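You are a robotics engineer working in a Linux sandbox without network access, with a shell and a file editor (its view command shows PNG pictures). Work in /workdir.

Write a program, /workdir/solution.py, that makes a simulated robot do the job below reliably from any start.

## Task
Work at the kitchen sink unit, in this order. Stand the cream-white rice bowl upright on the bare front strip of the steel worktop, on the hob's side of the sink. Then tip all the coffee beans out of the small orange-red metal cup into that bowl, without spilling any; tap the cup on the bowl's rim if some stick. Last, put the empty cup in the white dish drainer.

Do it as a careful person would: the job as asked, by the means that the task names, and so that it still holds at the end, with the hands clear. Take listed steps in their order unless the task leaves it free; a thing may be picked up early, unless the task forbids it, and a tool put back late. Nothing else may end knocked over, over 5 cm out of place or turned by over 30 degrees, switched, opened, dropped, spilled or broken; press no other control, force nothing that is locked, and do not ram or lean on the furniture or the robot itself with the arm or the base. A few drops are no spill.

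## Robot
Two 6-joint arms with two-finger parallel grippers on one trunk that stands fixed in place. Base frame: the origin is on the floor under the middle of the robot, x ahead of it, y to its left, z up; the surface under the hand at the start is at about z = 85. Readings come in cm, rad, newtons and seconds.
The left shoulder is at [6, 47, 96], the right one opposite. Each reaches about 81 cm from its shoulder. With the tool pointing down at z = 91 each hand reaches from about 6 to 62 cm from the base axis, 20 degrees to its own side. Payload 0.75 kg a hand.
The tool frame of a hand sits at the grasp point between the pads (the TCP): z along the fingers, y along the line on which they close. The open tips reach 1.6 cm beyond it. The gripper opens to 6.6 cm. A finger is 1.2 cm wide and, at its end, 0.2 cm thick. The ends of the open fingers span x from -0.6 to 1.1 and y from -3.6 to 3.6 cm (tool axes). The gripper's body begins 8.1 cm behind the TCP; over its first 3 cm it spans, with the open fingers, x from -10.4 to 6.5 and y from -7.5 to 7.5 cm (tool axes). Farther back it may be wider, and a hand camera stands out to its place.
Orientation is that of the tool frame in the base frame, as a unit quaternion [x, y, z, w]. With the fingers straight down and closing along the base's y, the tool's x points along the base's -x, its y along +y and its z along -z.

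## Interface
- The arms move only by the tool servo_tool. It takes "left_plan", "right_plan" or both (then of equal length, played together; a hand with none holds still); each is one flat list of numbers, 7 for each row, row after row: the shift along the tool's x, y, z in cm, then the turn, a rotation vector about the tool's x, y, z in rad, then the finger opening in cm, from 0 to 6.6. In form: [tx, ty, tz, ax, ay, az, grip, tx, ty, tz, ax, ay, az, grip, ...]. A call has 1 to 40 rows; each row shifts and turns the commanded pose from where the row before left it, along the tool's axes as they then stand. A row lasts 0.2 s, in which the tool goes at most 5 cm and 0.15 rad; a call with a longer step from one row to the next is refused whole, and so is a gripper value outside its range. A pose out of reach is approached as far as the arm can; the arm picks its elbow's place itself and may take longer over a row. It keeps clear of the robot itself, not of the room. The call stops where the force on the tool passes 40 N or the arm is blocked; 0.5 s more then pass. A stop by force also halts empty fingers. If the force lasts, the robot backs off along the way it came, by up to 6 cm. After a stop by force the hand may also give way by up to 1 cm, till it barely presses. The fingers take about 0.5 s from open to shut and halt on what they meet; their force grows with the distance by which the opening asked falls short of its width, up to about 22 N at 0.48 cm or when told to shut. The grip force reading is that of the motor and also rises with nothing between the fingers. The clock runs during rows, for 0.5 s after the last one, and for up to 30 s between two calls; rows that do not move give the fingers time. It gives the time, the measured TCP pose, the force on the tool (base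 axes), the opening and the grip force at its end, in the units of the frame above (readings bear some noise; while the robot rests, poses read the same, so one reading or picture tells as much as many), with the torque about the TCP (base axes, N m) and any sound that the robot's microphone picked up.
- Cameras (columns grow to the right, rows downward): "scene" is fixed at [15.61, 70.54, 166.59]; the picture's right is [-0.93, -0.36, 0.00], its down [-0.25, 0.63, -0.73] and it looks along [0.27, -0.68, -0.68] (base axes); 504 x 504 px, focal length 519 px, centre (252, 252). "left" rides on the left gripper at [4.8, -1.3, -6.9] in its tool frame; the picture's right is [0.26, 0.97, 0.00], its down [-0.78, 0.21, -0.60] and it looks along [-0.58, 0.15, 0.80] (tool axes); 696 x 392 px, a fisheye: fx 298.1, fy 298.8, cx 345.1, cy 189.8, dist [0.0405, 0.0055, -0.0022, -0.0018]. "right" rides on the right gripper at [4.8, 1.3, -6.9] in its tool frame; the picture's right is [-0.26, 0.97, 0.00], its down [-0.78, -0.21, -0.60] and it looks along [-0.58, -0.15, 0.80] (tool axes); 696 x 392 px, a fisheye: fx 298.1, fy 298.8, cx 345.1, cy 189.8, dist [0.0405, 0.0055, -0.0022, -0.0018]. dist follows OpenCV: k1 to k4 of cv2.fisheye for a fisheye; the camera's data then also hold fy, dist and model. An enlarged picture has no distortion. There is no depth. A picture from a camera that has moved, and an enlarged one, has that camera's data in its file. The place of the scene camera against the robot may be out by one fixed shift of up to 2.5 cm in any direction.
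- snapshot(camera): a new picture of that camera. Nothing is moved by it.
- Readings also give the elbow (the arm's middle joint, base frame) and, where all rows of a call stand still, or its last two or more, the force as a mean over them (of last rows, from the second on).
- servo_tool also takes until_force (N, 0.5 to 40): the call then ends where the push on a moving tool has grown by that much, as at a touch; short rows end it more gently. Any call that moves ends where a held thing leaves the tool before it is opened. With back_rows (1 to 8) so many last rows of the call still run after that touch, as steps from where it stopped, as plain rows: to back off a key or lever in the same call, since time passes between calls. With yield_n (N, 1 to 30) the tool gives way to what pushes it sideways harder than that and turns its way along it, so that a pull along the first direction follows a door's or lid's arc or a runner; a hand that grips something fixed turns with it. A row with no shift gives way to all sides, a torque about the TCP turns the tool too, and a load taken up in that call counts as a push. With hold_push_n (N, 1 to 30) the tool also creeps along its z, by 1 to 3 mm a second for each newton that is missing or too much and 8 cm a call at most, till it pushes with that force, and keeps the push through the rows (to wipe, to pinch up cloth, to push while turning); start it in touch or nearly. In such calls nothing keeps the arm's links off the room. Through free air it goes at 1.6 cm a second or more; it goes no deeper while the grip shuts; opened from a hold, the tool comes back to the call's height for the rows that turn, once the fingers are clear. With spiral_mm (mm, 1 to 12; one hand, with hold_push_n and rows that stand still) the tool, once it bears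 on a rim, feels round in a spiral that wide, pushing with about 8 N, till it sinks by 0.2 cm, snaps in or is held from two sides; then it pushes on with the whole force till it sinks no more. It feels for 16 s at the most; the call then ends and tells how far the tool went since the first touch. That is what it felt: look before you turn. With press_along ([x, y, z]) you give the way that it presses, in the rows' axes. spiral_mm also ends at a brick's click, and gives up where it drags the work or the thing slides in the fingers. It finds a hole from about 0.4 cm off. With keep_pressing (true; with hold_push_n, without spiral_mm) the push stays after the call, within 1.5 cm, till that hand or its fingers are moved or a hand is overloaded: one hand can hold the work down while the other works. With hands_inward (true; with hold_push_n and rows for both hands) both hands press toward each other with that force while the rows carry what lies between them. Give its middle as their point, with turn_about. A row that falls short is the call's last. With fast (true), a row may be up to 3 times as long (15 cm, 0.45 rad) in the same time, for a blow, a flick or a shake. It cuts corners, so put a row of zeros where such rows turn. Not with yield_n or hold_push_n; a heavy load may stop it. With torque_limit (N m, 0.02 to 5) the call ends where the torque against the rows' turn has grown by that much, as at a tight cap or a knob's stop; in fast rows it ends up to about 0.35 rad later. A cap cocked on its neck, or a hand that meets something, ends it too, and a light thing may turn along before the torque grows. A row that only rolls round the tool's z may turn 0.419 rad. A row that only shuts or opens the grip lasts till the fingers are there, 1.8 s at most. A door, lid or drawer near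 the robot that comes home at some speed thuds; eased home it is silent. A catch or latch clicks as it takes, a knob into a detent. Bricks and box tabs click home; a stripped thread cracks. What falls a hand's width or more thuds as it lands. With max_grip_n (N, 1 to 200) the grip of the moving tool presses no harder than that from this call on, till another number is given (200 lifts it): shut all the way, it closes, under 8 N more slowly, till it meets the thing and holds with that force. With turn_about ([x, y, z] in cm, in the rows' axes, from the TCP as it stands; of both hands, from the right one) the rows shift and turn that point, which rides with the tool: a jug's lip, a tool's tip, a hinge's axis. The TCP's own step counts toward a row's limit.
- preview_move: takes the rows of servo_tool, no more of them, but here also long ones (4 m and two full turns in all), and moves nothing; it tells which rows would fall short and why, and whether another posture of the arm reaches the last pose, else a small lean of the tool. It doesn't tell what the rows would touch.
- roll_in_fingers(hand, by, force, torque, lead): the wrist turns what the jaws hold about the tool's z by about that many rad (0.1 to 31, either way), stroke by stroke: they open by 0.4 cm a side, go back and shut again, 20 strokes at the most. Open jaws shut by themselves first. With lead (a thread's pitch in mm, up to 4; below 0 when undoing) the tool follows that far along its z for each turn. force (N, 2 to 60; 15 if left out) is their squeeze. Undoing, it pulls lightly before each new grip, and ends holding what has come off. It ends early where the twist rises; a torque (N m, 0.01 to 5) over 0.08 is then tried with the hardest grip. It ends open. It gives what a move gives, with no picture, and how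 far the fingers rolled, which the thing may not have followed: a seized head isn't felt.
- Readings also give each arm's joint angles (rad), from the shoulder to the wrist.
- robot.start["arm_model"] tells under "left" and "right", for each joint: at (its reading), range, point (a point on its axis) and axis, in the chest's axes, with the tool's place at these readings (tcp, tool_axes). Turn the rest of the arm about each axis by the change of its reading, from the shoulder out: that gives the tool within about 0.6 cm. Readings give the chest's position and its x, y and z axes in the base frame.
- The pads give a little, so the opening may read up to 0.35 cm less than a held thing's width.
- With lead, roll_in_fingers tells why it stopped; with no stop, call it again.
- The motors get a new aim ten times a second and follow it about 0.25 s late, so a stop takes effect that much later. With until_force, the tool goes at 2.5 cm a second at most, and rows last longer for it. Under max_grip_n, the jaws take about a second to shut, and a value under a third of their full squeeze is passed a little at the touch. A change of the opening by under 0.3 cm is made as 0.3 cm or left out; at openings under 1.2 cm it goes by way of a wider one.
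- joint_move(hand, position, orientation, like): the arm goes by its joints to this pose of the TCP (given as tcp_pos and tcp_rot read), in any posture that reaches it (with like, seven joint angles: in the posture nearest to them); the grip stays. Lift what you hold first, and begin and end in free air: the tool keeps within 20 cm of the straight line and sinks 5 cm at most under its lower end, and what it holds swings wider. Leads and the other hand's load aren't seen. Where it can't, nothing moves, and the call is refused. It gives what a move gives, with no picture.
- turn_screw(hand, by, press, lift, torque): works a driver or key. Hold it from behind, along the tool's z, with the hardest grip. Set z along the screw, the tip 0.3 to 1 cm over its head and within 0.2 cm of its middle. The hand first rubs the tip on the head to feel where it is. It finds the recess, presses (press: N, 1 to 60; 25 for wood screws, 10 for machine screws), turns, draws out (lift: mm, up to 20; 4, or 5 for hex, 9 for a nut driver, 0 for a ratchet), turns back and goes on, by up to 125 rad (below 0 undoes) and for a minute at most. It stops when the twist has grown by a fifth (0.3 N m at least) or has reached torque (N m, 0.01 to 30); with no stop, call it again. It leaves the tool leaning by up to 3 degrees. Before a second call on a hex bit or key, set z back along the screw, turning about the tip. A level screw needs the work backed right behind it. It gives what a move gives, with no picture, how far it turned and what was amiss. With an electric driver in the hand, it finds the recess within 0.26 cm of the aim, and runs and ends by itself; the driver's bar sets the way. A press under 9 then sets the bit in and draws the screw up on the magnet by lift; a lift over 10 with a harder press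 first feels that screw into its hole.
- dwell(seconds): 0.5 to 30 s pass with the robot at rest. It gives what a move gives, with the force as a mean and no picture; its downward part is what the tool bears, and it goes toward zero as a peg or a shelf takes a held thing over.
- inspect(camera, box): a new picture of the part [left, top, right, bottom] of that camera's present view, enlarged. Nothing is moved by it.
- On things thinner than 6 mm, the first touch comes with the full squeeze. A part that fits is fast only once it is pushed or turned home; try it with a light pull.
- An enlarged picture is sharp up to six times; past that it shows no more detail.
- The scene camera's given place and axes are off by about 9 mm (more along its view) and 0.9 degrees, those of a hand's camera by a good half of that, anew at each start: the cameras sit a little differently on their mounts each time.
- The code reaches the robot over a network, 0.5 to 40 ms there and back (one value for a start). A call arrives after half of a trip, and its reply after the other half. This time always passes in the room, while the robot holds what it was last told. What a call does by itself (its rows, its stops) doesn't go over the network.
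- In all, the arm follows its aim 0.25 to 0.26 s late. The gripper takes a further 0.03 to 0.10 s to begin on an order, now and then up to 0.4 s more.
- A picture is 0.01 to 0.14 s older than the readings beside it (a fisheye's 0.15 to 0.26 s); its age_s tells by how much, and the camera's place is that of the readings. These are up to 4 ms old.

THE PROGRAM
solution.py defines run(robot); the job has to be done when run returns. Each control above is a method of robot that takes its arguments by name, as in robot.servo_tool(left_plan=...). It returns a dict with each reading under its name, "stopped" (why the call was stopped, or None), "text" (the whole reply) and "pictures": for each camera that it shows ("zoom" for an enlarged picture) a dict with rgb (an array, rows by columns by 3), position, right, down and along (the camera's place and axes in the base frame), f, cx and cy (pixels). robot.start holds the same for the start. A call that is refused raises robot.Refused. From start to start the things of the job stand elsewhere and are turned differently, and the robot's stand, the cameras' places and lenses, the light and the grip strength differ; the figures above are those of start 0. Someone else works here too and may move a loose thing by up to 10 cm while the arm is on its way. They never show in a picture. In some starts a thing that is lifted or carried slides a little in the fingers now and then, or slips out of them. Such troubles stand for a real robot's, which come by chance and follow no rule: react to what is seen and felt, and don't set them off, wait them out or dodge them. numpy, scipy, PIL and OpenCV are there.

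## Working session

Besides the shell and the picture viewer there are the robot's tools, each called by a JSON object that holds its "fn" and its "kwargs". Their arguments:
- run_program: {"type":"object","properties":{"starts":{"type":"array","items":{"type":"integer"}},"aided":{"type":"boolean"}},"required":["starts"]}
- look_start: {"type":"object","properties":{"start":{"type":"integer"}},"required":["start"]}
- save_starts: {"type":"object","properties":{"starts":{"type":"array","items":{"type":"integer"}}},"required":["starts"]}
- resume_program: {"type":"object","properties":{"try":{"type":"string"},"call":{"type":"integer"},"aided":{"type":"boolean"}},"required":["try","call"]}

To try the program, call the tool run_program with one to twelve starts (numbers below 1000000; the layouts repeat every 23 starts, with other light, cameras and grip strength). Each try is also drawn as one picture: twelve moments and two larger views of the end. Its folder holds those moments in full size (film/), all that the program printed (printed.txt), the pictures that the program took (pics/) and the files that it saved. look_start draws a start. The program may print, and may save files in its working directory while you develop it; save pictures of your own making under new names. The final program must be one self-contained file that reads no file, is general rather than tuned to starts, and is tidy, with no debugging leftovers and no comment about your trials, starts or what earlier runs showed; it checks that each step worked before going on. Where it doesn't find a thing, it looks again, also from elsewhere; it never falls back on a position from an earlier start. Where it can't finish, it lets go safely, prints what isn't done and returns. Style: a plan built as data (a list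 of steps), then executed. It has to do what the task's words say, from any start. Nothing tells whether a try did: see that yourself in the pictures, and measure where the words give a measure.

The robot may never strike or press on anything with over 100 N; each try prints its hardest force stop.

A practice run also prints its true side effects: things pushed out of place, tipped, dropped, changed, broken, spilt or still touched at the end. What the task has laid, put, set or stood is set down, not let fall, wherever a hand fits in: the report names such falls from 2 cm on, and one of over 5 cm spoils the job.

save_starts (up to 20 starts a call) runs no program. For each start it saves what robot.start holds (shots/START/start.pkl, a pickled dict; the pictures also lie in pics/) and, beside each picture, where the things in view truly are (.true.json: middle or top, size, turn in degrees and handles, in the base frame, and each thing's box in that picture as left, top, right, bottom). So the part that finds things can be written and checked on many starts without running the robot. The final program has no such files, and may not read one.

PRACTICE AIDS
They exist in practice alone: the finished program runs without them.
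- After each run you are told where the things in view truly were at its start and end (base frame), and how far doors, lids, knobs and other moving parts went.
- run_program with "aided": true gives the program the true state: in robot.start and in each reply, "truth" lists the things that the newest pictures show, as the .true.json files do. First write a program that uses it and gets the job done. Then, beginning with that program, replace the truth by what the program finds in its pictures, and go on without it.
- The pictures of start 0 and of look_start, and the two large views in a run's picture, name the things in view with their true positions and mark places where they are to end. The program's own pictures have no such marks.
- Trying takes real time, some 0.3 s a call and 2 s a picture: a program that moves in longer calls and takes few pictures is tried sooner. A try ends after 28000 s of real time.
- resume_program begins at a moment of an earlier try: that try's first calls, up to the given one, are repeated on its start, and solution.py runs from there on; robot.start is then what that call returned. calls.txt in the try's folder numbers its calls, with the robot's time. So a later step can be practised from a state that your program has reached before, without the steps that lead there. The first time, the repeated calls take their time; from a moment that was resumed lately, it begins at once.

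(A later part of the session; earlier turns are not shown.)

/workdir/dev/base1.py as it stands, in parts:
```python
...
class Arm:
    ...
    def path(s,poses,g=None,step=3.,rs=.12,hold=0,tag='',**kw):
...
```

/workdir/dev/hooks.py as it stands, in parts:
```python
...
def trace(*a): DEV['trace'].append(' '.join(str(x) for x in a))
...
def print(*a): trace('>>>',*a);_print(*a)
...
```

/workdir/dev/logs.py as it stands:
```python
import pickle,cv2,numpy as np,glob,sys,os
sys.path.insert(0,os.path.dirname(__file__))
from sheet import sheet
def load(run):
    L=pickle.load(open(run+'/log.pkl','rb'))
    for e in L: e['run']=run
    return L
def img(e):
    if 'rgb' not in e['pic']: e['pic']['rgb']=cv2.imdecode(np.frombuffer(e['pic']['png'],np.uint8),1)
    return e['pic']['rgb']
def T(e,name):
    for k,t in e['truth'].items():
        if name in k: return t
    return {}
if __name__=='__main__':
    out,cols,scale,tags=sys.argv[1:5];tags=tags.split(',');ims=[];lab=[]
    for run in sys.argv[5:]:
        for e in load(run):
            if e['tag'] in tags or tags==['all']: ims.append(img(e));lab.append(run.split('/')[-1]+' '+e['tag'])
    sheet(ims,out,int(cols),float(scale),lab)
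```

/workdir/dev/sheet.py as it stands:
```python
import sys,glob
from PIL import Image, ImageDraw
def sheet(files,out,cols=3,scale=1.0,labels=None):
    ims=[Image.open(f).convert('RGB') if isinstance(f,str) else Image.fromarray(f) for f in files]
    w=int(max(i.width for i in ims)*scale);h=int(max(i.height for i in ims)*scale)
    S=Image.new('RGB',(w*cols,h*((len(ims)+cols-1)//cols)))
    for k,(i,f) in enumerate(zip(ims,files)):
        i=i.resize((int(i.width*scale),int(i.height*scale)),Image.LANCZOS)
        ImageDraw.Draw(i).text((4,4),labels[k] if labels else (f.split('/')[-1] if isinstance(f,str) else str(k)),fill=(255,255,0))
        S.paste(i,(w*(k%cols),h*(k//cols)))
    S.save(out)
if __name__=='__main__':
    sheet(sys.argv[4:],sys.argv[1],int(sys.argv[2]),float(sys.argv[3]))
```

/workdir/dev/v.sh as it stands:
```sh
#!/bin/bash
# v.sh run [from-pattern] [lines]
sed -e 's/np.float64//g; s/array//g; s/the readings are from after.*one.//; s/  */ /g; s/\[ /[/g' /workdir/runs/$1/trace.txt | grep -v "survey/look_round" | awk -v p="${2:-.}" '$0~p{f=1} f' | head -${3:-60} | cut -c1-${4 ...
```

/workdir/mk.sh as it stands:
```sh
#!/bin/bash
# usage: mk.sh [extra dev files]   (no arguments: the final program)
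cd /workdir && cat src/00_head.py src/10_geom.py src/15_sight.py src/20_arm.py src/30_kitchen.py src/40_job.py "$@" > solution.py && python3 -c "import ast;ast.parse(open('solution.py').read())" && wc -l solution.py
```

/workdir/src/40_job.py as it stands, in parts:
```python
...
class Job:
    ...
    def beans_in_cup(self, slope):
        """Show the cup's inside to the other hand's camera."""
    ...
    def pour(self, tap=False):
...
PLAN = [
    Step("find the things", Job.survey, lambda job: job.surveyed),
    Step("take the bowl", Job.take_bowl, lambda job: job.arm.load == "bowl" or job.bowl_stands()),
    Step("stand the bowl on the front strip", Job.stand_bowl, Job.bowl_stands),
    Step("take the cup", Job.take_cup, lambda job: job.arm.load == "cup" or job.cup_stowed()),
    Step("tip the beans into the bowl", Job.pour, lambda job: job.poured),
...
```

View /tmp/z.png

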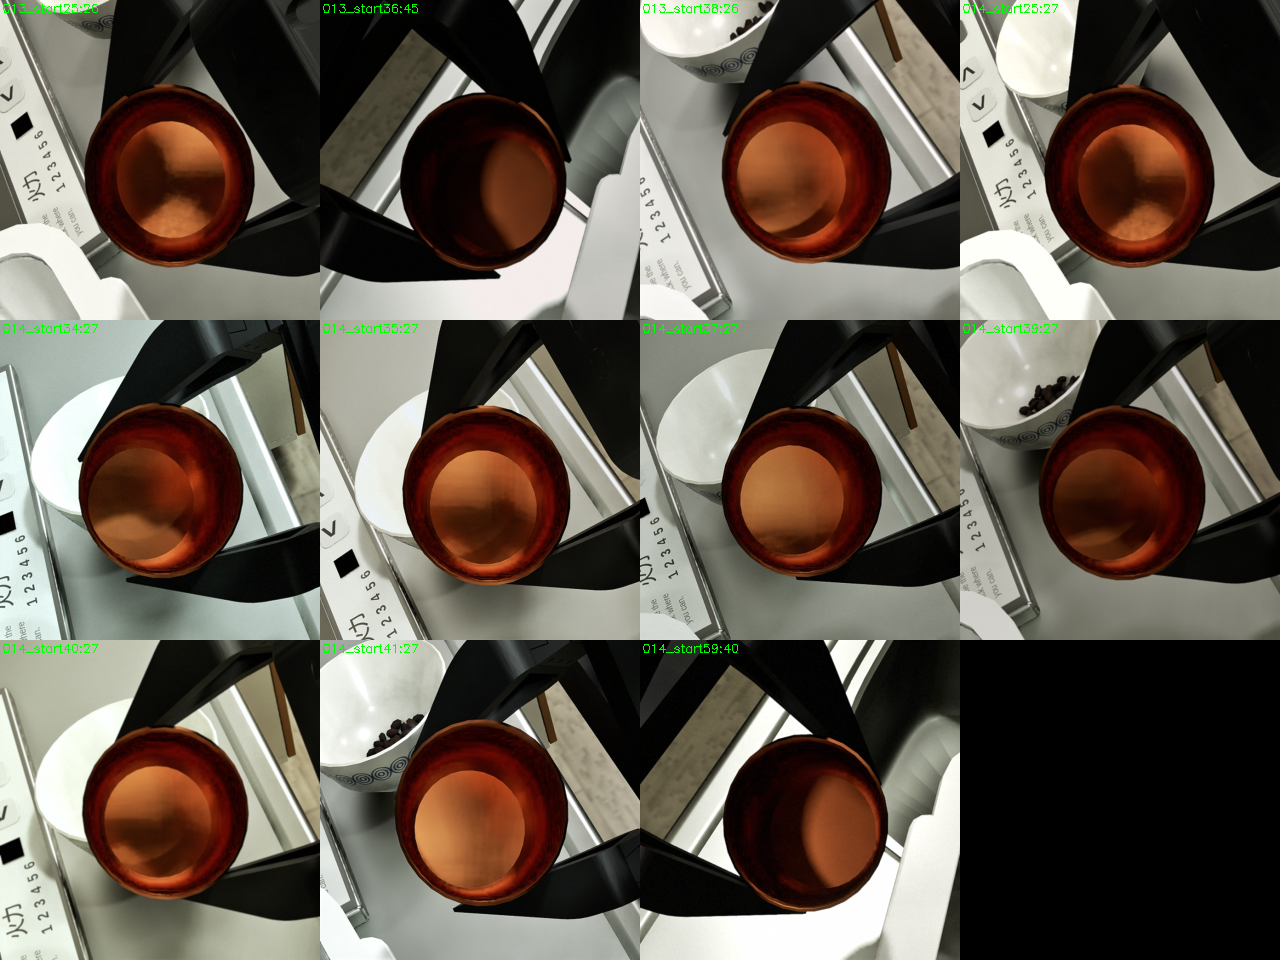

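```bash
cd /workdir && dev/v.sh 014_start59 "empty_cup" 10 220; dev/v.sh 014_start35 "empty_cup" 8 220; python3 - <<'EOF'
import sys;sys.path.insert(0,'dev')
from logs import *
import numpy as np
np.set_printoptions(precision=2,suppress=True)
for r in ('014_start59','014_start35','014_start34','014_start25'):
    L=load('runs/'+r)
    for e in L:
        if e['cam']=='zoom':
            print(r,{k:v for k,v in e['pic'].items() if k not in('png',)});print(T(e,'bean cup'))
            for s,a in e['arms'].items(): print(s,a['pose'][0],a['pose'][1][:,2],a['offsets'])
EOF
```

```text
177 l 261.6 empty_cup/beans_in_cup/travel/move p [33.7 -1.44 100.66] -goal [-0.06 -0.01 -2.34] F [2. -0. -9.] gap 5.33 B [33.2, -2.2, 88.0] 0 C [32.6, -2.1, 99.6] 6
178 l 263.7 empty_cup/beans_in_cup/travel/move p [32.7 9.93 101.62] -goal [0.03 0.01 -0.02] F [2. -5. 2.] gap 5.33 B [33.2, -2.2, 88.0] 0 C [31.9, 9.9, 100.9] 46
179 r 267.0 empty_cup/beans_in_cup/travel/move p [33.34 -7.81 115.56] -goal [-0.05 0.01 -0.44] F [-11. -9. -8.] gap 6.6 B [33.2, -2.2, 88.0] 0 C [31.9, 9.9, 100.8] 46
180 r 267.9 empty_cup/beans_in_cup p [33.36 -7.78 115.58] -goal [-0.03 0.04 -0.42] F [-13. -9. -7.] gap 6.6 B [33.2, -2.2, 88.0] 0 C [31.9, 9.9, 100.8] 46
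181 PIC 39 empty_cup/beans_in_cup
182 PIC 40 empty_cup/beans_in_cup
183 r 271.4 empty_cup/beans_in_cup/park/travel/move p [24.45 -44.05 115.99] -goal [0.45 -0.05 -0.01] F [10. 2. 9.] gap 6.6 B [33.2, -2.2, 88.0] 0 C [31.8, 9.9, 100.8] 46
184 l 272.3 stow_cup/check_grip p [32.64 9.99 101.49] -goal [-0.03 0.07 -0.15] F [0. -2. 1.] gap 5.33 B [33.2, -2.2, 88.0] 0 C [31.8, 9.9, 100.7] 46
185 PIC 41 stow_cup/check_grip
 fit [32.56 9.03 102.79] tilt 45 shift [-0.08 -0.03 -0.01] support [0.95]
143 r 194.3 empty_cup/beans_in_cup/travel/move p [32.25 -28.27 102.21] -goal [-0.1 0.07 -0.79] F [3. 1. -9.] gap 5.1 B [32.5, -28.2, 88.0] 0 C [32.6, -28.2, 101.6] 2
144 r 196.8 empty_cup/beans_in_cup/travel/move p [30.81 -10.73 102.12] -goal [-0.13 -0.24 0.42] F [-2. -7. 1.] gap 5.1 B [32.5, -28.2, 88.0] 0 C [31.1, -11.0, 101.6] 44
145 l 200.2 empty_cup/beans_in_cup/travel/move p [31.91 8.2 116.63] -goal [-0.28 0.25 -0.36] F [-11. 10. -7.] gap 6.6 B [32.5, -28.2, 88.0] 0 C [31.1, -10.9, 101.6] 44
146 l 201.1 empty_cup/beans_in_cup p [31.92 8.18 116.65] -goal [-0.27 0.23 -0.34] F [-9. 10. -5.] gap 6.6 B [32.5, -28.2, 88.0] 0 C [31.1, -10.9, 101.6] 44
147 PIC 26 empty_cup/beans_in_cup
148 PIC 27 empty_cup/beans_in_cup
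149 l 204.6 empty_cup/beans_in_cup/park/travel/move p [24.38 43.89 115.87] -goal [0.38 -0.11 -0.13] F [10. -3. 9.] gap 6.6 B [32.5, -28.2, 88.0] 0 C [31.1, -10.9, 101.6] 44
150 r 205.5 stow_cup/check_grip p [30.77 -10.6 102.05] -goal [-0.17 -0.11 0.35] F [-1. -6. 3.] gap 5.1 B [32.5, -28.2, 88.0] 0 C [31.1, -10.9, 101.6] 44
014_start59 {'position': array([ 32.44, -11.93, 122.38]), 'right': array([0.86, 0.36, 0.35]), 'down': array([ 0.47, -0.82, -0.32]), 'along': array([ 0.17,  0.45, -0.88]), 'f': 1704.4, 'cx': 438.5, 'cy': 1011.9, 'age_s': 0.196}
{'name': 'coffee bean cup', 'centre': [31.9, 9.9, 100.8], 'size': [6.0, 5.7, 5.0], 'yaw': 92.0, 'tilt': 46, 'foot_top_z': [96.6, 105.0]}
left [ 32.7    9.93 101.62] [ 0.91  0.26 -0.33] [ 0.   -0.18 -0.3   3.34 -0.82 -2.53]
right [ 33.36  -7.78 115.58] [-0.17  0.86 -0.49] [ 0.    0.09 -0.17  2.08  0.97  0.55]
014_start35 {'position': array([ 30.68,  12.38, 123.99]), 'right': array([-0.88,  0.34, -0.34]), 'down': array([ 0.46,  0.82, -0.35]), 'along': array([ 0.16, -0.47, -0.87]), 'f': 1657.3, 'cx': 484.8, 'cy': 1055.0, 'age_s': 0.197}
{'name': 'coffee bean cup', 'centre': [31.1, -10.9, 101.6], 'size': [6.0, 5.7, 5.0], 'yaw': 115.0, 'tilt': 44, 'foot_top_z': [97.3, 105.9]}
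right [ 30.81 -10.73 102.12] [ 0.85 -0.34 -0.39] [ 0.   -0.07 -0.1  -0.43  0.89 -0.75]
left [ 31.92   8.18 116.65] [-0.15 -0.86 -0.49] [0. 0. 0. 0. 0. 0.]
014_start34 {'position': array([ 35.25,  12.7 , 124.29]), 'right': array([-0.96,  0.2 , -0.22]), 'down': array([ 0.28,  0.86, -0.42]), 'along': array([ 0.1 , -0.46, -0.88]), 'f': 1778.4, 'cx': 279.1, 'cy': 946.1, 'age_s': 0.212}
{'name': 'coffee bean cup', 'centre': [35.9, -10.5, 102.1], 'size': [6.0, 5.7, 5.0], 'yaw': 39.0, 'tilt': 46, 'foot_top_z': [97.5, 106.6]}
right [ 35.73 -10.54 101.74] [ 0.94 -0.21 -0.26] [ 0.    0.11 -0.03  0.62  1.88  0.52]
left [ 36.16   8.63 116.84] [-0.08 -0.89 -0.46] [0. 0. 0. 0. 0. 0.]
014_start25 {'position': array([ 30.06,  12.23, 123.9 ]), 'right': array([-0.88,  0.34, -0.34]), 'down': array([ 0.45,  0.82, -0.36]), 'along': array([ 0.16, -0.47, -0.87]), 'f': 1622.8, 'cx': 551.9, 'cy': 1070.0, 'age_s': 0.231}
{'name': 'coffee bean cup', 'centre': [31.6, -11.3, 101.5], 'size': [6.0, 5.7, 5.0], 'yaw': 118.0, 'tilt': 45, 'foot_top_z': [97.2, 105.8]}
right [ 30.05 -10.3  101.99] [ 0.88 -0.31 -0.35] [0.   0.17 0.07 2.19 2.37 4.05]
left [ 31.28   8.15 116.55] [-0.14 -0.86 -0.48] [0. 0. 0. 0. 0. 0.]
```

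```bash
cd /workdir && cat > dev/p_beans.py <<'EOF'
# dev: pour in stages, show the cup after each, end with a tap
POUR_TILT=97
def dev_empty(self):
    global POUR_TILT
    for nxt in (103,108,113,130):
        trace('      STAGE',POUR_TILT)
        self.beans_in_cup(45)
        POUR_TILT=nxt
        self.pour(tap=nxt==130)
    self.beans_in_cup(45)
    self.cup_empty=True
PLAN[5]=PLAN[5]._replace(action=dev_empty)
EOF
./mk.sh dev/hooks.py dev/p_beans.py
```

```text
1249 solution.py
```

{"fn": "run_program", "kwargs": {"starts": [2,7,13,20], "aided": true}}

```text
start 2: the program ran to its end; ended at 512 s after 365 calls; force stops 0; side effects: none; picture: runs/015_start2/film.png
truly, at the start (base frame, cm): rice bowl middle [51.0, -7.1, 89.0], turned 0.0 degrees; steel worktop top [32.0, -38.0, 85.0], turned 0.0 degrees; coffee bean cup middle [28.2, -4.4, 87.5], turned 148.0 degrees; dish drainer middle [54.7, -7.3, 90.1], turned 8.0 degrees; induction hob lower button middle [41.7, -43.2, 86.6], slid to -0.0 (shut 0.0, open 0.2); induction hob higher button middle [41.7, -47.2, 86.6], slid to -0.0 (shut 0.0, open 0.2); kitchen tap spout middle [58.8, 24.3, 97.7], turned to 0.0 degrees (shut -35.0, open 35.0); drip tub middle [54.7, -7.3, 89.6], turned 8.0 degrees; induction hob power button middle [41.7, -52.2, 86.6], slid to -0.0 (shut 0.0, open 0.2)
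truly, at the end (base frame, cm): rice bowl middle [33.0, -38.4, 88.4], turned -82.0 degrees; steel worktop top [32.0, -38.0, 85.0], turned 0.0 degrees; coffee bean cup middle [58.2, -9.4, 88.5], turned 108.0 degrees; dish drainer middle [54.7, -7.3, 90.1], turned 8.0 degrees; induction hob lower button middle [41.7, -43.2, 86.6], slid to -0.0 (shut 0.0, open 0.2); induction hob higher button middle [41.7, -47.2, 86.6], slid to -0.0 (shut 0.0, open 0.2); induction hob power button middle [41.7, -52.2, 86.6], slid to -0.0 (shut 0.0, open 0.2); kitchen tap spout middle [58.8, 24.3, 97.7], turned to 0.0 degrees (shut -35.0, open 35.0); kitchen light switch middle [21.3, -88.3, 122.3], turned to 5.0 degrees (shut -5.0, open 5.0)
truly, parts that move: induction hob lower button slides from 0 (shut) to 2 (open) mm: -0 at the start, -0 to -0 on the way, -0 at the end; induction hob higher button slides from 0 (shut) to 2 (open) mm: -0 at the start, -0 to -0 on the way, -0 at the end; kitchen tap spout turns from -35 (shut) to 35 (open) degrees: 0 at the start, 0 to 0 on the way, 0 at the end; induction hob power button slides from 0 (shut) to 2 (open) mm: -0 at the start, -0 to -0 on the way, -0 at the end; kitchen tap lever turns from 0 (shut) to 25 (open) degrees: -0 at the start, -0 to -0 on the way, -0 at the end; kitchen tap heat collar turns from -40 (shut) to 40 (open) degrees: -0 at the start, -0 to -0 on the way, -0 at the end; window crescent latch turns from 0 (shut) to 170 (open) degrees: -0 at the start, -0 to -0 on the way, -0 at the end; kitchen light switch turns from -5 (shut) to 5 (open) degrees: 5 at the start, 5 to 5 on the way, 5 at the end
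The job is done.

start 7: the program ran to its end; ended at 501 s after 364 calls; force stops 0; side effects: none; picture: runs/015_start7/film.png
truly, at the start (base frame, cm): rice bowl middle [51.0, -2.1, 89.0], turned 0.0 degrees; steel worktop top [32.0, -33.0, 85.0], turned 0.0 degrees; coffee bean cup middle [26.9, -8.2, 87.8], turned -113.0 degrees; dish drainer middle [54.7, -2.3, 90.1], turned 8.0 degrees; induction hob lower button middle [41.7, -38.2, 86.6], slid to -0.0 (shut 0.0, open 0.2); kitchen tap spout middle [58.8, 29.3, 97.7], turned to 0.0 degrees (shut -35.0, open 35.0); induction hob higher button middle [41.7, -42.2, 86.6], slid to -0.0 (shut 0.0, open 0.2); drip tub middle [54.7, -2.3, 89.6], turned 8.0 degrees; induction hob power button middle [41.7, -47.2, 86.6], slid to -0.0 (shut 0.0, open 0.2)
truly, at the end (base frame, cm): rice bowl middle [32.9, -33.2, 88.0], turned -72.0 degrees; steel worktop top [32.0, -33.0, 85.0], turned 0.0 degrees; coffee bean cup middle [61.9, 0.6, 88.6], turned -132.0 degrees; dish drainer middle [54.7, -2.3, 90.1], turned 8.0 degrees; induction hob higher button middle [41.7, -42.2, 86.6], slid to -0.0 (shut 0.0, open 0.2); induction hob power button middle [41.7, -47.2, 86.6], slid to -0.0 (shut 0.0, open 0.2); induction hob lower button middle [41.7, -38.2, 86.6], slid to -0.0 (shut 0.0, open 0.2); kitchen light switch middle [21.3, -83.3, 122.3], turned to 5.0 degrees (shut -5.0, open 5.0); kitchen tap spout middle [58.8, 29.3, 97.7], turned to 0.0 degrees (shut -35.0, open 35.0)
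truly, parts that move: induction hob lower button slides from 0 (shut) to 2 (open) mm: -0 at the start, -0 to -0 on the way, -0 at the end; kitchen tap spout turns from -35 (shut) to 35 (open) degrees: 0 at the start, 0 to 0 on the way, 0 at the end; induction hob higher button slides from 0 (shut) to 2 (open) mm: -0 at the start, -0 to -0 on the way, -0 at the end; induction hob power button slides from 0 (shut) to 2 (open) mm: -0 at the start, -0 to -0 on the way, -0 at the end; kitchen tap lever turns from 0 (shut) to 25 (open) degrees: -0 at the start, -0 to -0 on the way, -0 at the end; kitchen tap heat collar turns from -40 (shut) to 40 (open) degrees: -0 at the start, -0 to -0 on the way, -0 at the end; window crescent latch turns from 0 (shut) to 170 (open) degrees: -0 at the start, -0 to -0 on the way, -0 at the end; kitchen light switch turns from -5 (shut) to 5 (open) degrees: 5 at the start, 5 to 5 on the way, 5 at the end
The job is done.

start 13: the program ran to its end; ended at 406 s after 260 calls; force stops 0; side effects: table bowl2 tipped; picture: runs/015_start13/film.png
truly, at the start (base frame, cm): rice bowl middle [51.0, 17.9, 89.0], turned 0.0 degrees; steel worktop top [32.0, -13.0, 85.0], turned 0.0 degrees; coffee bean cup middle [27.2, 19.8, 87.7], turned 137.0 degrees; dish drainer middle [54.7, 17.7, 90.1], turned 8.0 degrees; kitchen light switch middle [21.3, -63.3, 122.3], turned to 5.0 degrees (shut -5.0, open 5.0); induction hob power button middle [41.7, -27.2, 86.6], slid to -0.0 (shut 0.0, open 0.2); induction hob higher button middle [41.7, -22.2, 86.6], slid to -0.0 (shut 0.0, open 0.2); induction hob lower button middle [41.7, -18.2, 86.6], slid to -0.0 (shut 0.0, open 0.2); drip tub middle [54.7, 17.7, 89.6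], turned 8.0 degrees
truly, at the end (base frame, cm): rice bowl middle [34.0, -1.1, 88.7], turned -26.0 degrees; steel worktop top [32.0, -13.0, 85.0], turned 0.0 degrees; coffee bean cup middle [27.2, 19.8, 87.7], turned 137.0 degrees; dish drainer middle [54.3, 17.4, 90.1], turned 8.0 degrees; kitchen light switch middle [21.3, -63.3, 122.3], turned to 5.0 degrees (shut -5.0, open 5.0); induction hob power button middle [41.7, -27.2, 86.6], slid to -0.0 (shut 0.0, open 0.2); kitchen tap spout middle [58.8, 49.3, 97.7], turned to 0.0 degrees (shut -35.0, open 35.0); induction hob higher button middle [41.7, -22.2, 86.6], slid to -0.0 (shut 0.0, open 0.2); induction hob lower button middle [41.7, -18.2, 86.6], slid to -0.0 (shut 0.0, open 0.2)
truly, parts that move: kitchen light switch turns from -5 (shut) to 5 (open) degrees: 5 at the start, 5 to 5 on the way, 5 at the end; induction hob power button slides from 0 (shut) to 2 (open) mm: -0 at the start, -0 to -0 on the way, -0 at the end; induction hob higher button slides from 0 (shut) to 2 (open) mm: -0 at the start, -0 to -0 on the way, -0 at the end; induction hob lower button slides from 0 (shut) to 2 (open) mm: -0 at the start, -0 to -0 on the way, -0 at the end; kitchen tap spout turns from -35 (shut) to 35 (open) degrees: 0 at the start, 0 to 0 on the way, 0 at the end; kitchen tap lever turns from 0 (shut) to 25 (open) degrees: -0 at the start, -0 to -0 on the way, -0 at the end; window crescent latch turns from 0 (shut) to 170 (open) degrees: -0 at the start, -0 to -0 on the way, -0 at the end; kitchen tap heat collar turns from -40 (shut) to 40 (open) degrees: -0 at the start, -0 to -0 on the way, -0 at the end
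Trouble, trying to take the bowl: the right arm has no way to move the bowl.
Trouble, trying to stand the bowl on the front strip: the bowl is not between the fingers.
Trouble, trying to take the bowl: the bowl is not to be seen.
Trouble, trying to take the bowl: the bowl is not to be seen.
Trouble, trying to take the bowl: the bowl is not to be seen.
Not done: take the bowl; stand the bowl on the front strip; take the cup; tip the beans into the bowl; get the last bean out of the cup; put the cup in the drainer.

start 20: the program ran to its end; ended at 510 s after 358 calls; force stops 0; side effects: none; picture: runs/015_start20/film.png
truly, at the start (base frame, cm): rice bowl middle [51.0, -7.1, 89.0], turned 0.0 degrees; steel worktop top [32.0, -38.0, 85.0], turned 0.0 degrees; coffee bean cup middle [27.4, -17.2, 87.7], turned 9.0 degrees; dish drainer middle [54.7, -7.3, 90.1], turned 8.0 degrees; kitchen tap spout middle [58.8, 24.3, 97.7], turned to 0.0 degrees (shut -35.0, open 35.0); induction hob lower button middle [41.7, -43.2, 86.6], slid to -0.0 (shut 0.0, open 0.2); induction hob higher button middle [41.7, -47.2, 86.6], slid to -0.0 (shut 0.0, open 0.2); drip tub middle [54.7, -7.3, 89.6], turned 8.0 degrees
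truly, at the end (base frame, cm): rice bowl middle [28.5, -38.2, 88.0], turned -47.0 degrees; steel worktop top [32.0, -38.0, 85.0], turned 0.0 degrees; coffee bean cup middle [62.1, -7.6, 88.6], turned 71.0 degrees; dish drainer middle [54.8, -7.2, 90.1], turned 8.0 degrees; induction hob lower button middle [41.7, -43.2, 86.6], slid to -0.0 (shut 0.0, open 0.2); induction hob higher button middle [41.7, -47.2, 86.6], slid to -0.0 (shut 0.0, open 0.2); induction hob power button middle [41.7, -52.2, 86.6], slid to -0.0 (shut 0.0, open 0.2); kitchen light switch middle [21.3, -88.3, 122.3], turned to 5.0 degrees (shut -5.0, open 5.0); kitchen tap spout middle [58.8, 24.3, 97.7], turned to 0.0 degrees (shut -35.0, open 35.0)
truly, parts that move: kitchen tap spout turns from -35 (shut) to 35 (open) degrees: 0 at the start, 0 to 0 on the way, 0 at the end; induction hob lower button slides from 0 (shut) to 2 (open) mm: -0 at the start, -0 to -0 on the way, -0 at the end; induction hob higher button slides from 0 (shut) to 2 (open) mm: -0 at the start, -0 to -0 on the way, -0 at the end; induction hob power button slides from 0 (shut) to 2 (open) mm: -0 at the start, -0 to -0 on the way, -0 at the end; kitchen tap lever turns from 0 (shut) to 25 (open) degrees: -0 at the start, -0 to -0 on the way, -0 at the end; kitchen tap heat collar turns from -40 (shut) to 40 (open) degrees: -0 at the start, -0 to -0 on the way, -0 at the end; window crescent latch turns from 0 (shut) to 170 (open) degrees: -0 at the start, -0 to -0 on the way, -0 at the end; kitchen light switch turns from -5 (shut) to 5 (open) degrees: 5 at the start, 5 to 5 on the way, 5 at the end
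The job is done.
```

View /workdir/runs/015_start13/film.png

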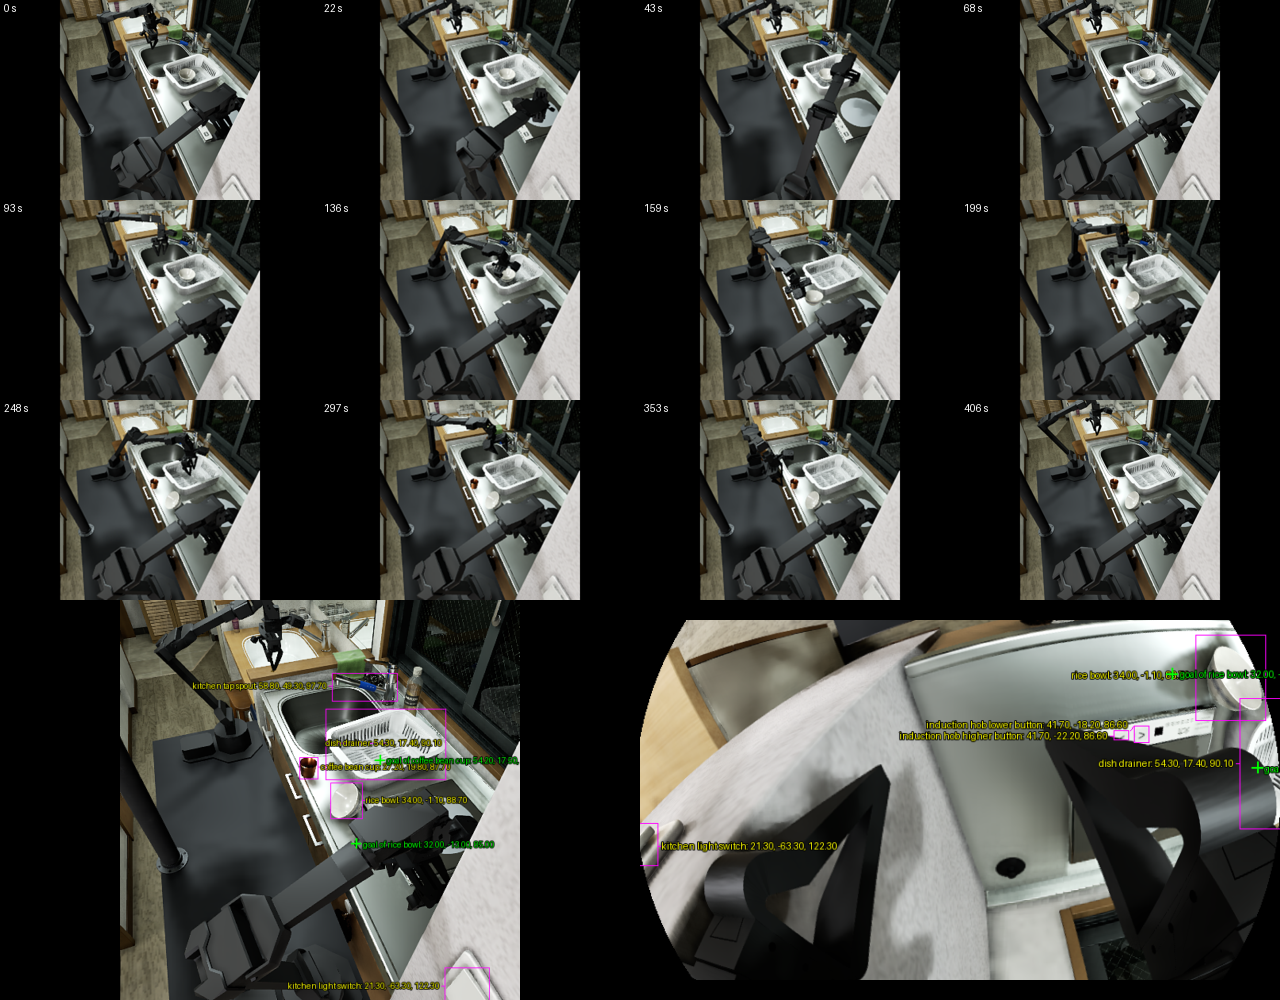

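```bash
cd /workdir && dev/v.sh 015_start13 "take_bowl/pick_up" 60 190
```

```text
78 l 135.5 take_bowl/pick_up/travel/move p [45.83 13.77 98.08] -goal [0.06 -0.09 -0.69] F [11. -11. 5.] gap 6.6 B [51.0, 17.9, 89.0] 1 C [27.2, 19.8, 87.7] 5
79 l 136.8 take_bowl/pick_up/track p [45.72 13.86 98.22] -goal [-0.05 0.01 -0.55] F [-6. 8. -7.] gap 3.5 B [51.0, 17.9, 89.0] 1 C [27.2, 19.8, 87.7] 5
80 l 137.8 take_bowl/pick_up p [45.72 13.85 98.25] -goal [-0.05 -0. -0.52] F [-6. 7. -7.] gap 3.5 B [51.0, 17.9, 89.0] 1 C [27.2, 19.8, 87.7] 5
81 PIC 26 take_bowl/pick_up
 fit [51.99 18.91 92.07] tilt 1 shift [0.13 -0.06 0.01] support [0.83]
 NOTE bowl [51.99 18.91 92.07] tilt 1 true [51.0, 17.9, 89.0]
82 l 139.0 take_bowl/pick_up/track p [46.16 13.95 97.62] -goal [-0.11 -0.24 0.5 ] F [7. -10. 4.] gap 3.5 B [51.0, 17.9, 89.0] 1 C [27.2, 19.8, 87.7] 5
83 l 139.9 take_bowl/pick_up/track p [46.72 14.48 95.89] -goal [-0.05 -0.04 0.42] F [5. -7. 5.] gap 3.5 B [51.0, 17.9, 89.0] 1 C [27.2, 19.8, 87.7] 5
84 l 140.9 take_bowl/pick_up p [46.74 14.49 95.86] -goal [-0.03 -0.03 0.39] F [6. -7. 5.] gap 3.5 B [51.0, 17.9, 89.0] 1 C [27.2, 19.8, 87.7] 5
85 PIC 27 take_bowl/pick_up
 fit [51.99 18.91 92.08] tilt 1 shift [-0. 0.01 0.01] support [0.64]
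 NOTE bowl [51.99 18.91 92.08] tilt 1 true [51.0, 17.9, 89.0]
86 l 142.0 take_bowl/pick_up/track p [47.14 14.74 94.76] -goal [-0. -0.1 0.71] F [1. -2. 6.] gap 3.5 B [51.0, 17.9, 89.0] 1 C [27.2, 19.8, 87.7] 5
87 l 142.9 take_bowl/pick_up/track p [47.58 15.18 93.02] -goal [0.06 0.02 0.38] F [1. -2. 7.] gap 3.5 B [51.0, 17.9, 89.0] 1 C [27.2, 19.8, 87.7] 5
88 l 143.9 take_bowl/pick_up/track p [47.88 15.42 91.32] -goal [-0.02 -0.05 0.1 ] F [1. -2. 6.] gap 3.5 B [51.0, 17.9, 89.0] 1 C [27.2, 19.8, 87.7] 5
89 l 145.4 take_bowl/pick_up/set_grip p [48.03 15.56 91.33] -goal [0.13 0.08 0.11] F [1. -1. 7.] gap 0.26 B [50.3, 18.7, 89.3] 6 C [27.2, 19.8, 87.7] 5
90 l 147.2 take_bowl/pick_up/move p [47.81 15.63 93.27] -goal [-0.08 0.16 -0.95] F [-8. 9. -7.] gap 0.26 B [50.1, 18.8, 91.1] 3 C [27.2, 19.8, 87.7] 5
91 l 149.6 stand_bowl/move p [46.71 14.35 101.5 ] -goal [0.07 -0.08 -1.5 ] F [-5. 6. -9.] gap 0.23 B [49.6, 17.4, 96.9] 10 C [27.2, 19.8, 87.7] 5
92 l 150.7 stand_bowl/settle p [46.63 14.37 103.33] -goal [-0.01 -0.06 0.33] F [-11. 10. -11.] gap 0.23 B [49.5, 17.3, 98.7] 11 C [27.2, 19.8, 87.7] 5
93 l 154.1 stand_bowl/move p [27.32 -1.17 100.88] -goal [-0. -0.11 -0.43] F [3. -10. 4.] gap 0.23 B [31.7, -2.2, 96.1] 11 C [27.2, 19.8, 87.7] 5
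94 l 155.2 stand_bowl/set_down/lower_to_touch p [27.32 -1.11 99.82] -goal [-0.13 -0.03 -0.53] F [2. -5. 1.] gap 0.23 B [31.6, -2.2, 95.0] 11 C [27.2, 19.8, 87.7] 5
95 l 156.4 stand_bowl/set_down/lower_to_touch p [27.44 -1.23 99.21] -goal [-0.12 -0.13 -0.17] F [1. -7. 4.] gap 0.23 B [31.8, -2.4, 94.4] 12 C [27.2, 19.8, 87.7] 5
96 l 157.5 stand_bowl/set_down/lower_to_touch p [27.63 -1.13 98.33] -goal [-0.04 -0.01 -0.09] F [2. -7. 4.] gap 0.23 B [31.9, -2.3, 93.5] 12 C [27.2, 19.8, 87.7] 5
97 l 158.7 stand_bowl/set_down/lower_to_touch p [27.73 -1.14 97.64] -goal [-0.05 0. 0.2 ] F [0. -4. 4.] gap 0.23 B [32.0, -2.3, 92.8] 12 C [27.2, 19.8, 87.7] 5
98 l 159.8 stand_bowl/set_down/lower_to_touch p [27.87 -1.16 96.86] -goal [-0.03 0. 0.38] F [0. -2. 5.] gap 0.23 B [32.2, -2.4, 92.1] 12 C [27.2, 19.8, 87.7] 5
99 l 160.9 stand_bowl/set_down/lower_to_touch p [28.06 -1.21 95.86] -goal [0.05 -0.03 0.35] F [-0. -3. 4.] gap 0.23 B [32.4, -2.4, 91.1] 12 C [27.2, 19.8, 87.7] 5
100 l 162.1 stand_bowl/set_down/lower_to_touch p [28.16 -1.23 94.95] -goal [0.02 -0.03 0.41] F [-0. -2. 4.] gap 0.23 B [32.4, -2.5, 90.1] 12 C [27.2, 19.8, 87.7] 5
101 l 163.2 stand_bowl/set_down/lower_to_touch p [28.24 -1.25 94. ] -goal [-0.01 -0.03 0.42] F [-0. -3. 4.] gap 0.23 B [32.5, -2.5, 89.2] 12 C [27.2, 19.8, 87.7] 5
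102 l 164.4 stand_bowl/set_down/lower_to_touch p [28.4 -1.26 93.1 ] -goal [0.04 -0.02 0.49] F [-0. -2. 4.] gap 0.23 B [32.7, -2.5, 88.4] 12 C [27.2, 19.8, 87.7] 5
103 l 165.6 stand_bowl/set_down/lower_to_touch p [28.51 -1.33 92.31] -goal [0.03 -0.07 0.66] F [-3. 2. 5.] gap 0.23 B [33.3, -2.5, 88.4] 12 C [27.2, 19.8, 87.7] 5
104 l 166.5 stand_bowl/set_down/lower_to_touch p [28.5 -1.3 92.14] -goal [0.02 -0.04 0.78] F [-1. -6. 8.] gap 0.23 B [33.4, -2.5, 88.4] 13 C [27.2, 19.8, 87.7] 5
105 l 167.5 stand_bowl/set_down/lower_to_touch p [28.53 -1.28 91.98] -goal [0.05 -0.02 0.91] F [-4. 5. 6.] gap 0.23 B [33.4, -2.5, 88.4] 14 C [27.2, 19.8, 87.7] 5
106 l 168.4 stand_bowl/set_down/lower_to_touch p [28.52 -1.34 91.78] -goal [0.04 -0.07 1. ] F [-0. -5. 10.] gap 0.2 B [33.6, -2.5, 88.5] 15 C [27.2, 19.8, 87.7] 5
107 l 169.4 stand_bowl/set_down/lower_to_touch p [28.51 -1.33 91.6 ] -goal [0.03 -0.07 1.1 ] F [-2. -3. 11.] gap 0.2 B [33.6, -2.5, 88.5] 17 C [27.2, 19.8, 87.7] 5
108 l 170.3 stand_bowl/set_down/lower_to_touch p [28.45 -1.24 91.26] -goal [-0.03 0.02 1.05] F [-1. -4. 10.] gap 0.23 B [33.7, -2.4, 88.6] 21 C [27.2, 19.8, 87.7] 5
109 l 171.3 stand_bowl/set_down/lower_to_touch p [28.46 -1.28 90.93] -goal [-0.02 -0.02 1. ] F [-1. -3. 10.] gap 0.23 B [33.7, -2.3, 88.7] 24 C [27.2, 19.8, 87.7] 5
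110 l 172.2 stand_bowl/set_down/lower_to_touch p [28.44 -1.29 90.58] -goal [-0.04 -0.02 0.94] F [-1. -3. 9.] gap 0.26 B [33.8, -2.3, 88.7] 28 C [27.2, 19.8, 87.7] 5
111 l 173.2 stand_bowl/set_down/lower_to_touch p [28.43 -1.26 90.28] -goal [-0.05 0. 0.93] F [-1. -0. 8.] gap 0.26 B [33.8, -2.3, 88.7] 30 C [27.2, 19.8, 87.7] 5
112 l 174.1 stand_bowl/set_down/lower_to_touch p [28.43 -1.26 89.88] -goal [-0.05 0. 0.82] F [-1. -3. 7.] gap 0.26 B [33.7, -2.2, 88.8] 34 C [27.2, 19.8, 87.7] 5
113 l 175.1 stand_bowl/set_down/lower_to_touch p [28.45 -1.26 89.65] -goal [-0.03 0. 0.87] F [-1. -2. 7.] gap 0.26 B [33.7, -2.2, 88.8] 36 C [27.2, 19.8, 87.7] 5
114 l 176.0 stand_bowl/set_down/lower_to_touch p [28.43 -1.26 89.26] -goal [-0.05 -0. 0.77] F [-1. -3. 8.] gap 0.26 B [33.7, -2.2, 88.8] 40 C [27.2, 19.8, 87.7] 5
115 l 177.0 stand_bowl/set_down/lower_to_touch p [28.5 -1.24 88.98] -goal [0.02 0.02 0.78] F [-1. -3. 7.] gap 0.3 B [33.7, -2.1, 88.8] 43 C [27.2, 19.8, 87.7] 5
116 l 177.9 stand_bowl/set_down/lower_to_touch p [28.51 -1.23 88.62] -goal [0.03 0.03 0.71] F [-0. -3. 7.] gap 0.3 B [33.6, -2.1, 88.7] 47 C [27.2, 19.8, 87.7] 5
117 l 179.6 stand_bowl/set_down/lower_to_touch p [28.58 -1.19 88.14] -goal [0.1 0.07 0.52] F [-0. 3. -0.] gap 0.0 ['stopped in row 2 (left hand): the held thing left the tool; the commanded 
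>>> Trouble, trying to stand the bowl on the front strip: the bowl is not between the fingers.
118 l 182.7 recover/move p [28.51 -1.09 97.82] -goal [-0.08 0.1 -1.68] F [1. -2. -8.] gap 3.5 B [34.0, -1.1, 88.7] 47 C [27.2, 19.8, 87.7] 5
119 l 188.7 take_bowl/locate/travel/move p [30.81 0.51 104.31] -goal [-0.11 0.06 -0.12] F [-10. 13. -8.] gap 6.6 B [34.0, -1.1, 88.7] 47 C [27.2, 19.8, 87.7] 5
120 l 189.7 take_bowl/locate p [30.82 0.51 104.33] -goal [-0.1 0.06 -0.09] F [-9. 12. -8.] gap 6.6 B [34.0, -1.1, 88.7] 47 C [27.2, 19.8, 87.7] 5
121 PIC 28 take_bowl/locate
 fit [33.13 0.01 91.42] tilt 0 shift [0.13 -0.24 -0.58] support [0.4]
 fit [28.38 -0.53 92.49] tilt 0 shift [-0.21 0.66 0.41] support [0.35]
122 l 194.2 take_bowl/locate/travel/move p [21.14 3.08 111.94] -goal [0.15 -0.25 -0.93] F [7. -18. 7.] gap 6.6 B [34.0, -1.1, 88.7] 47 C [27.2, 19.8, 87.7] 5
123 l 195.1 take_bowl/locate p [21.13 3.1 111.95] -goal [0.14 -0.23 -0.92] F [6. -17. 7.] gap 6.6 B [34.0, -1.1, 88.7] 47 C [27.2, 19.8, 87.7] 5
124 PIC 29 take_bowl/locate
 fit [33.29 0.06 91.32] tilt 5 shift [0.29 -0.19 -0.68] support [0.35 0.59]
 fit [28.56 -0.96 92.71] tilt 2 shift [-0.02 0.23 0.63] support [0.3 0.53]
125 l 199.3 take_bowl/locate/travel/move p [28.86 7.43 111.94] -goal [0.16 -0.22 -0.93] F [13. -20. 12.] gap 6.6 B [34.0, -1.1, 88.7] 47 C [27.2, 19.8, 87.7] 5
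126 l 200.2 take_bowl/locate p [28.85 7.44 111.94] -goal [0.15 -0.21 -0.93] F [13. -20. 11.] gap 6.6 B [34.0, -1.1, 88.7] 47 C [27.2, 19.8, 87.7] 5
127 PIC 30 take_bowl/locate
 fit [33.02 0.08 91.77] tilt 4 shift [0.02 -0.17 -0.23] support [0.41 0.53 0.47]
```

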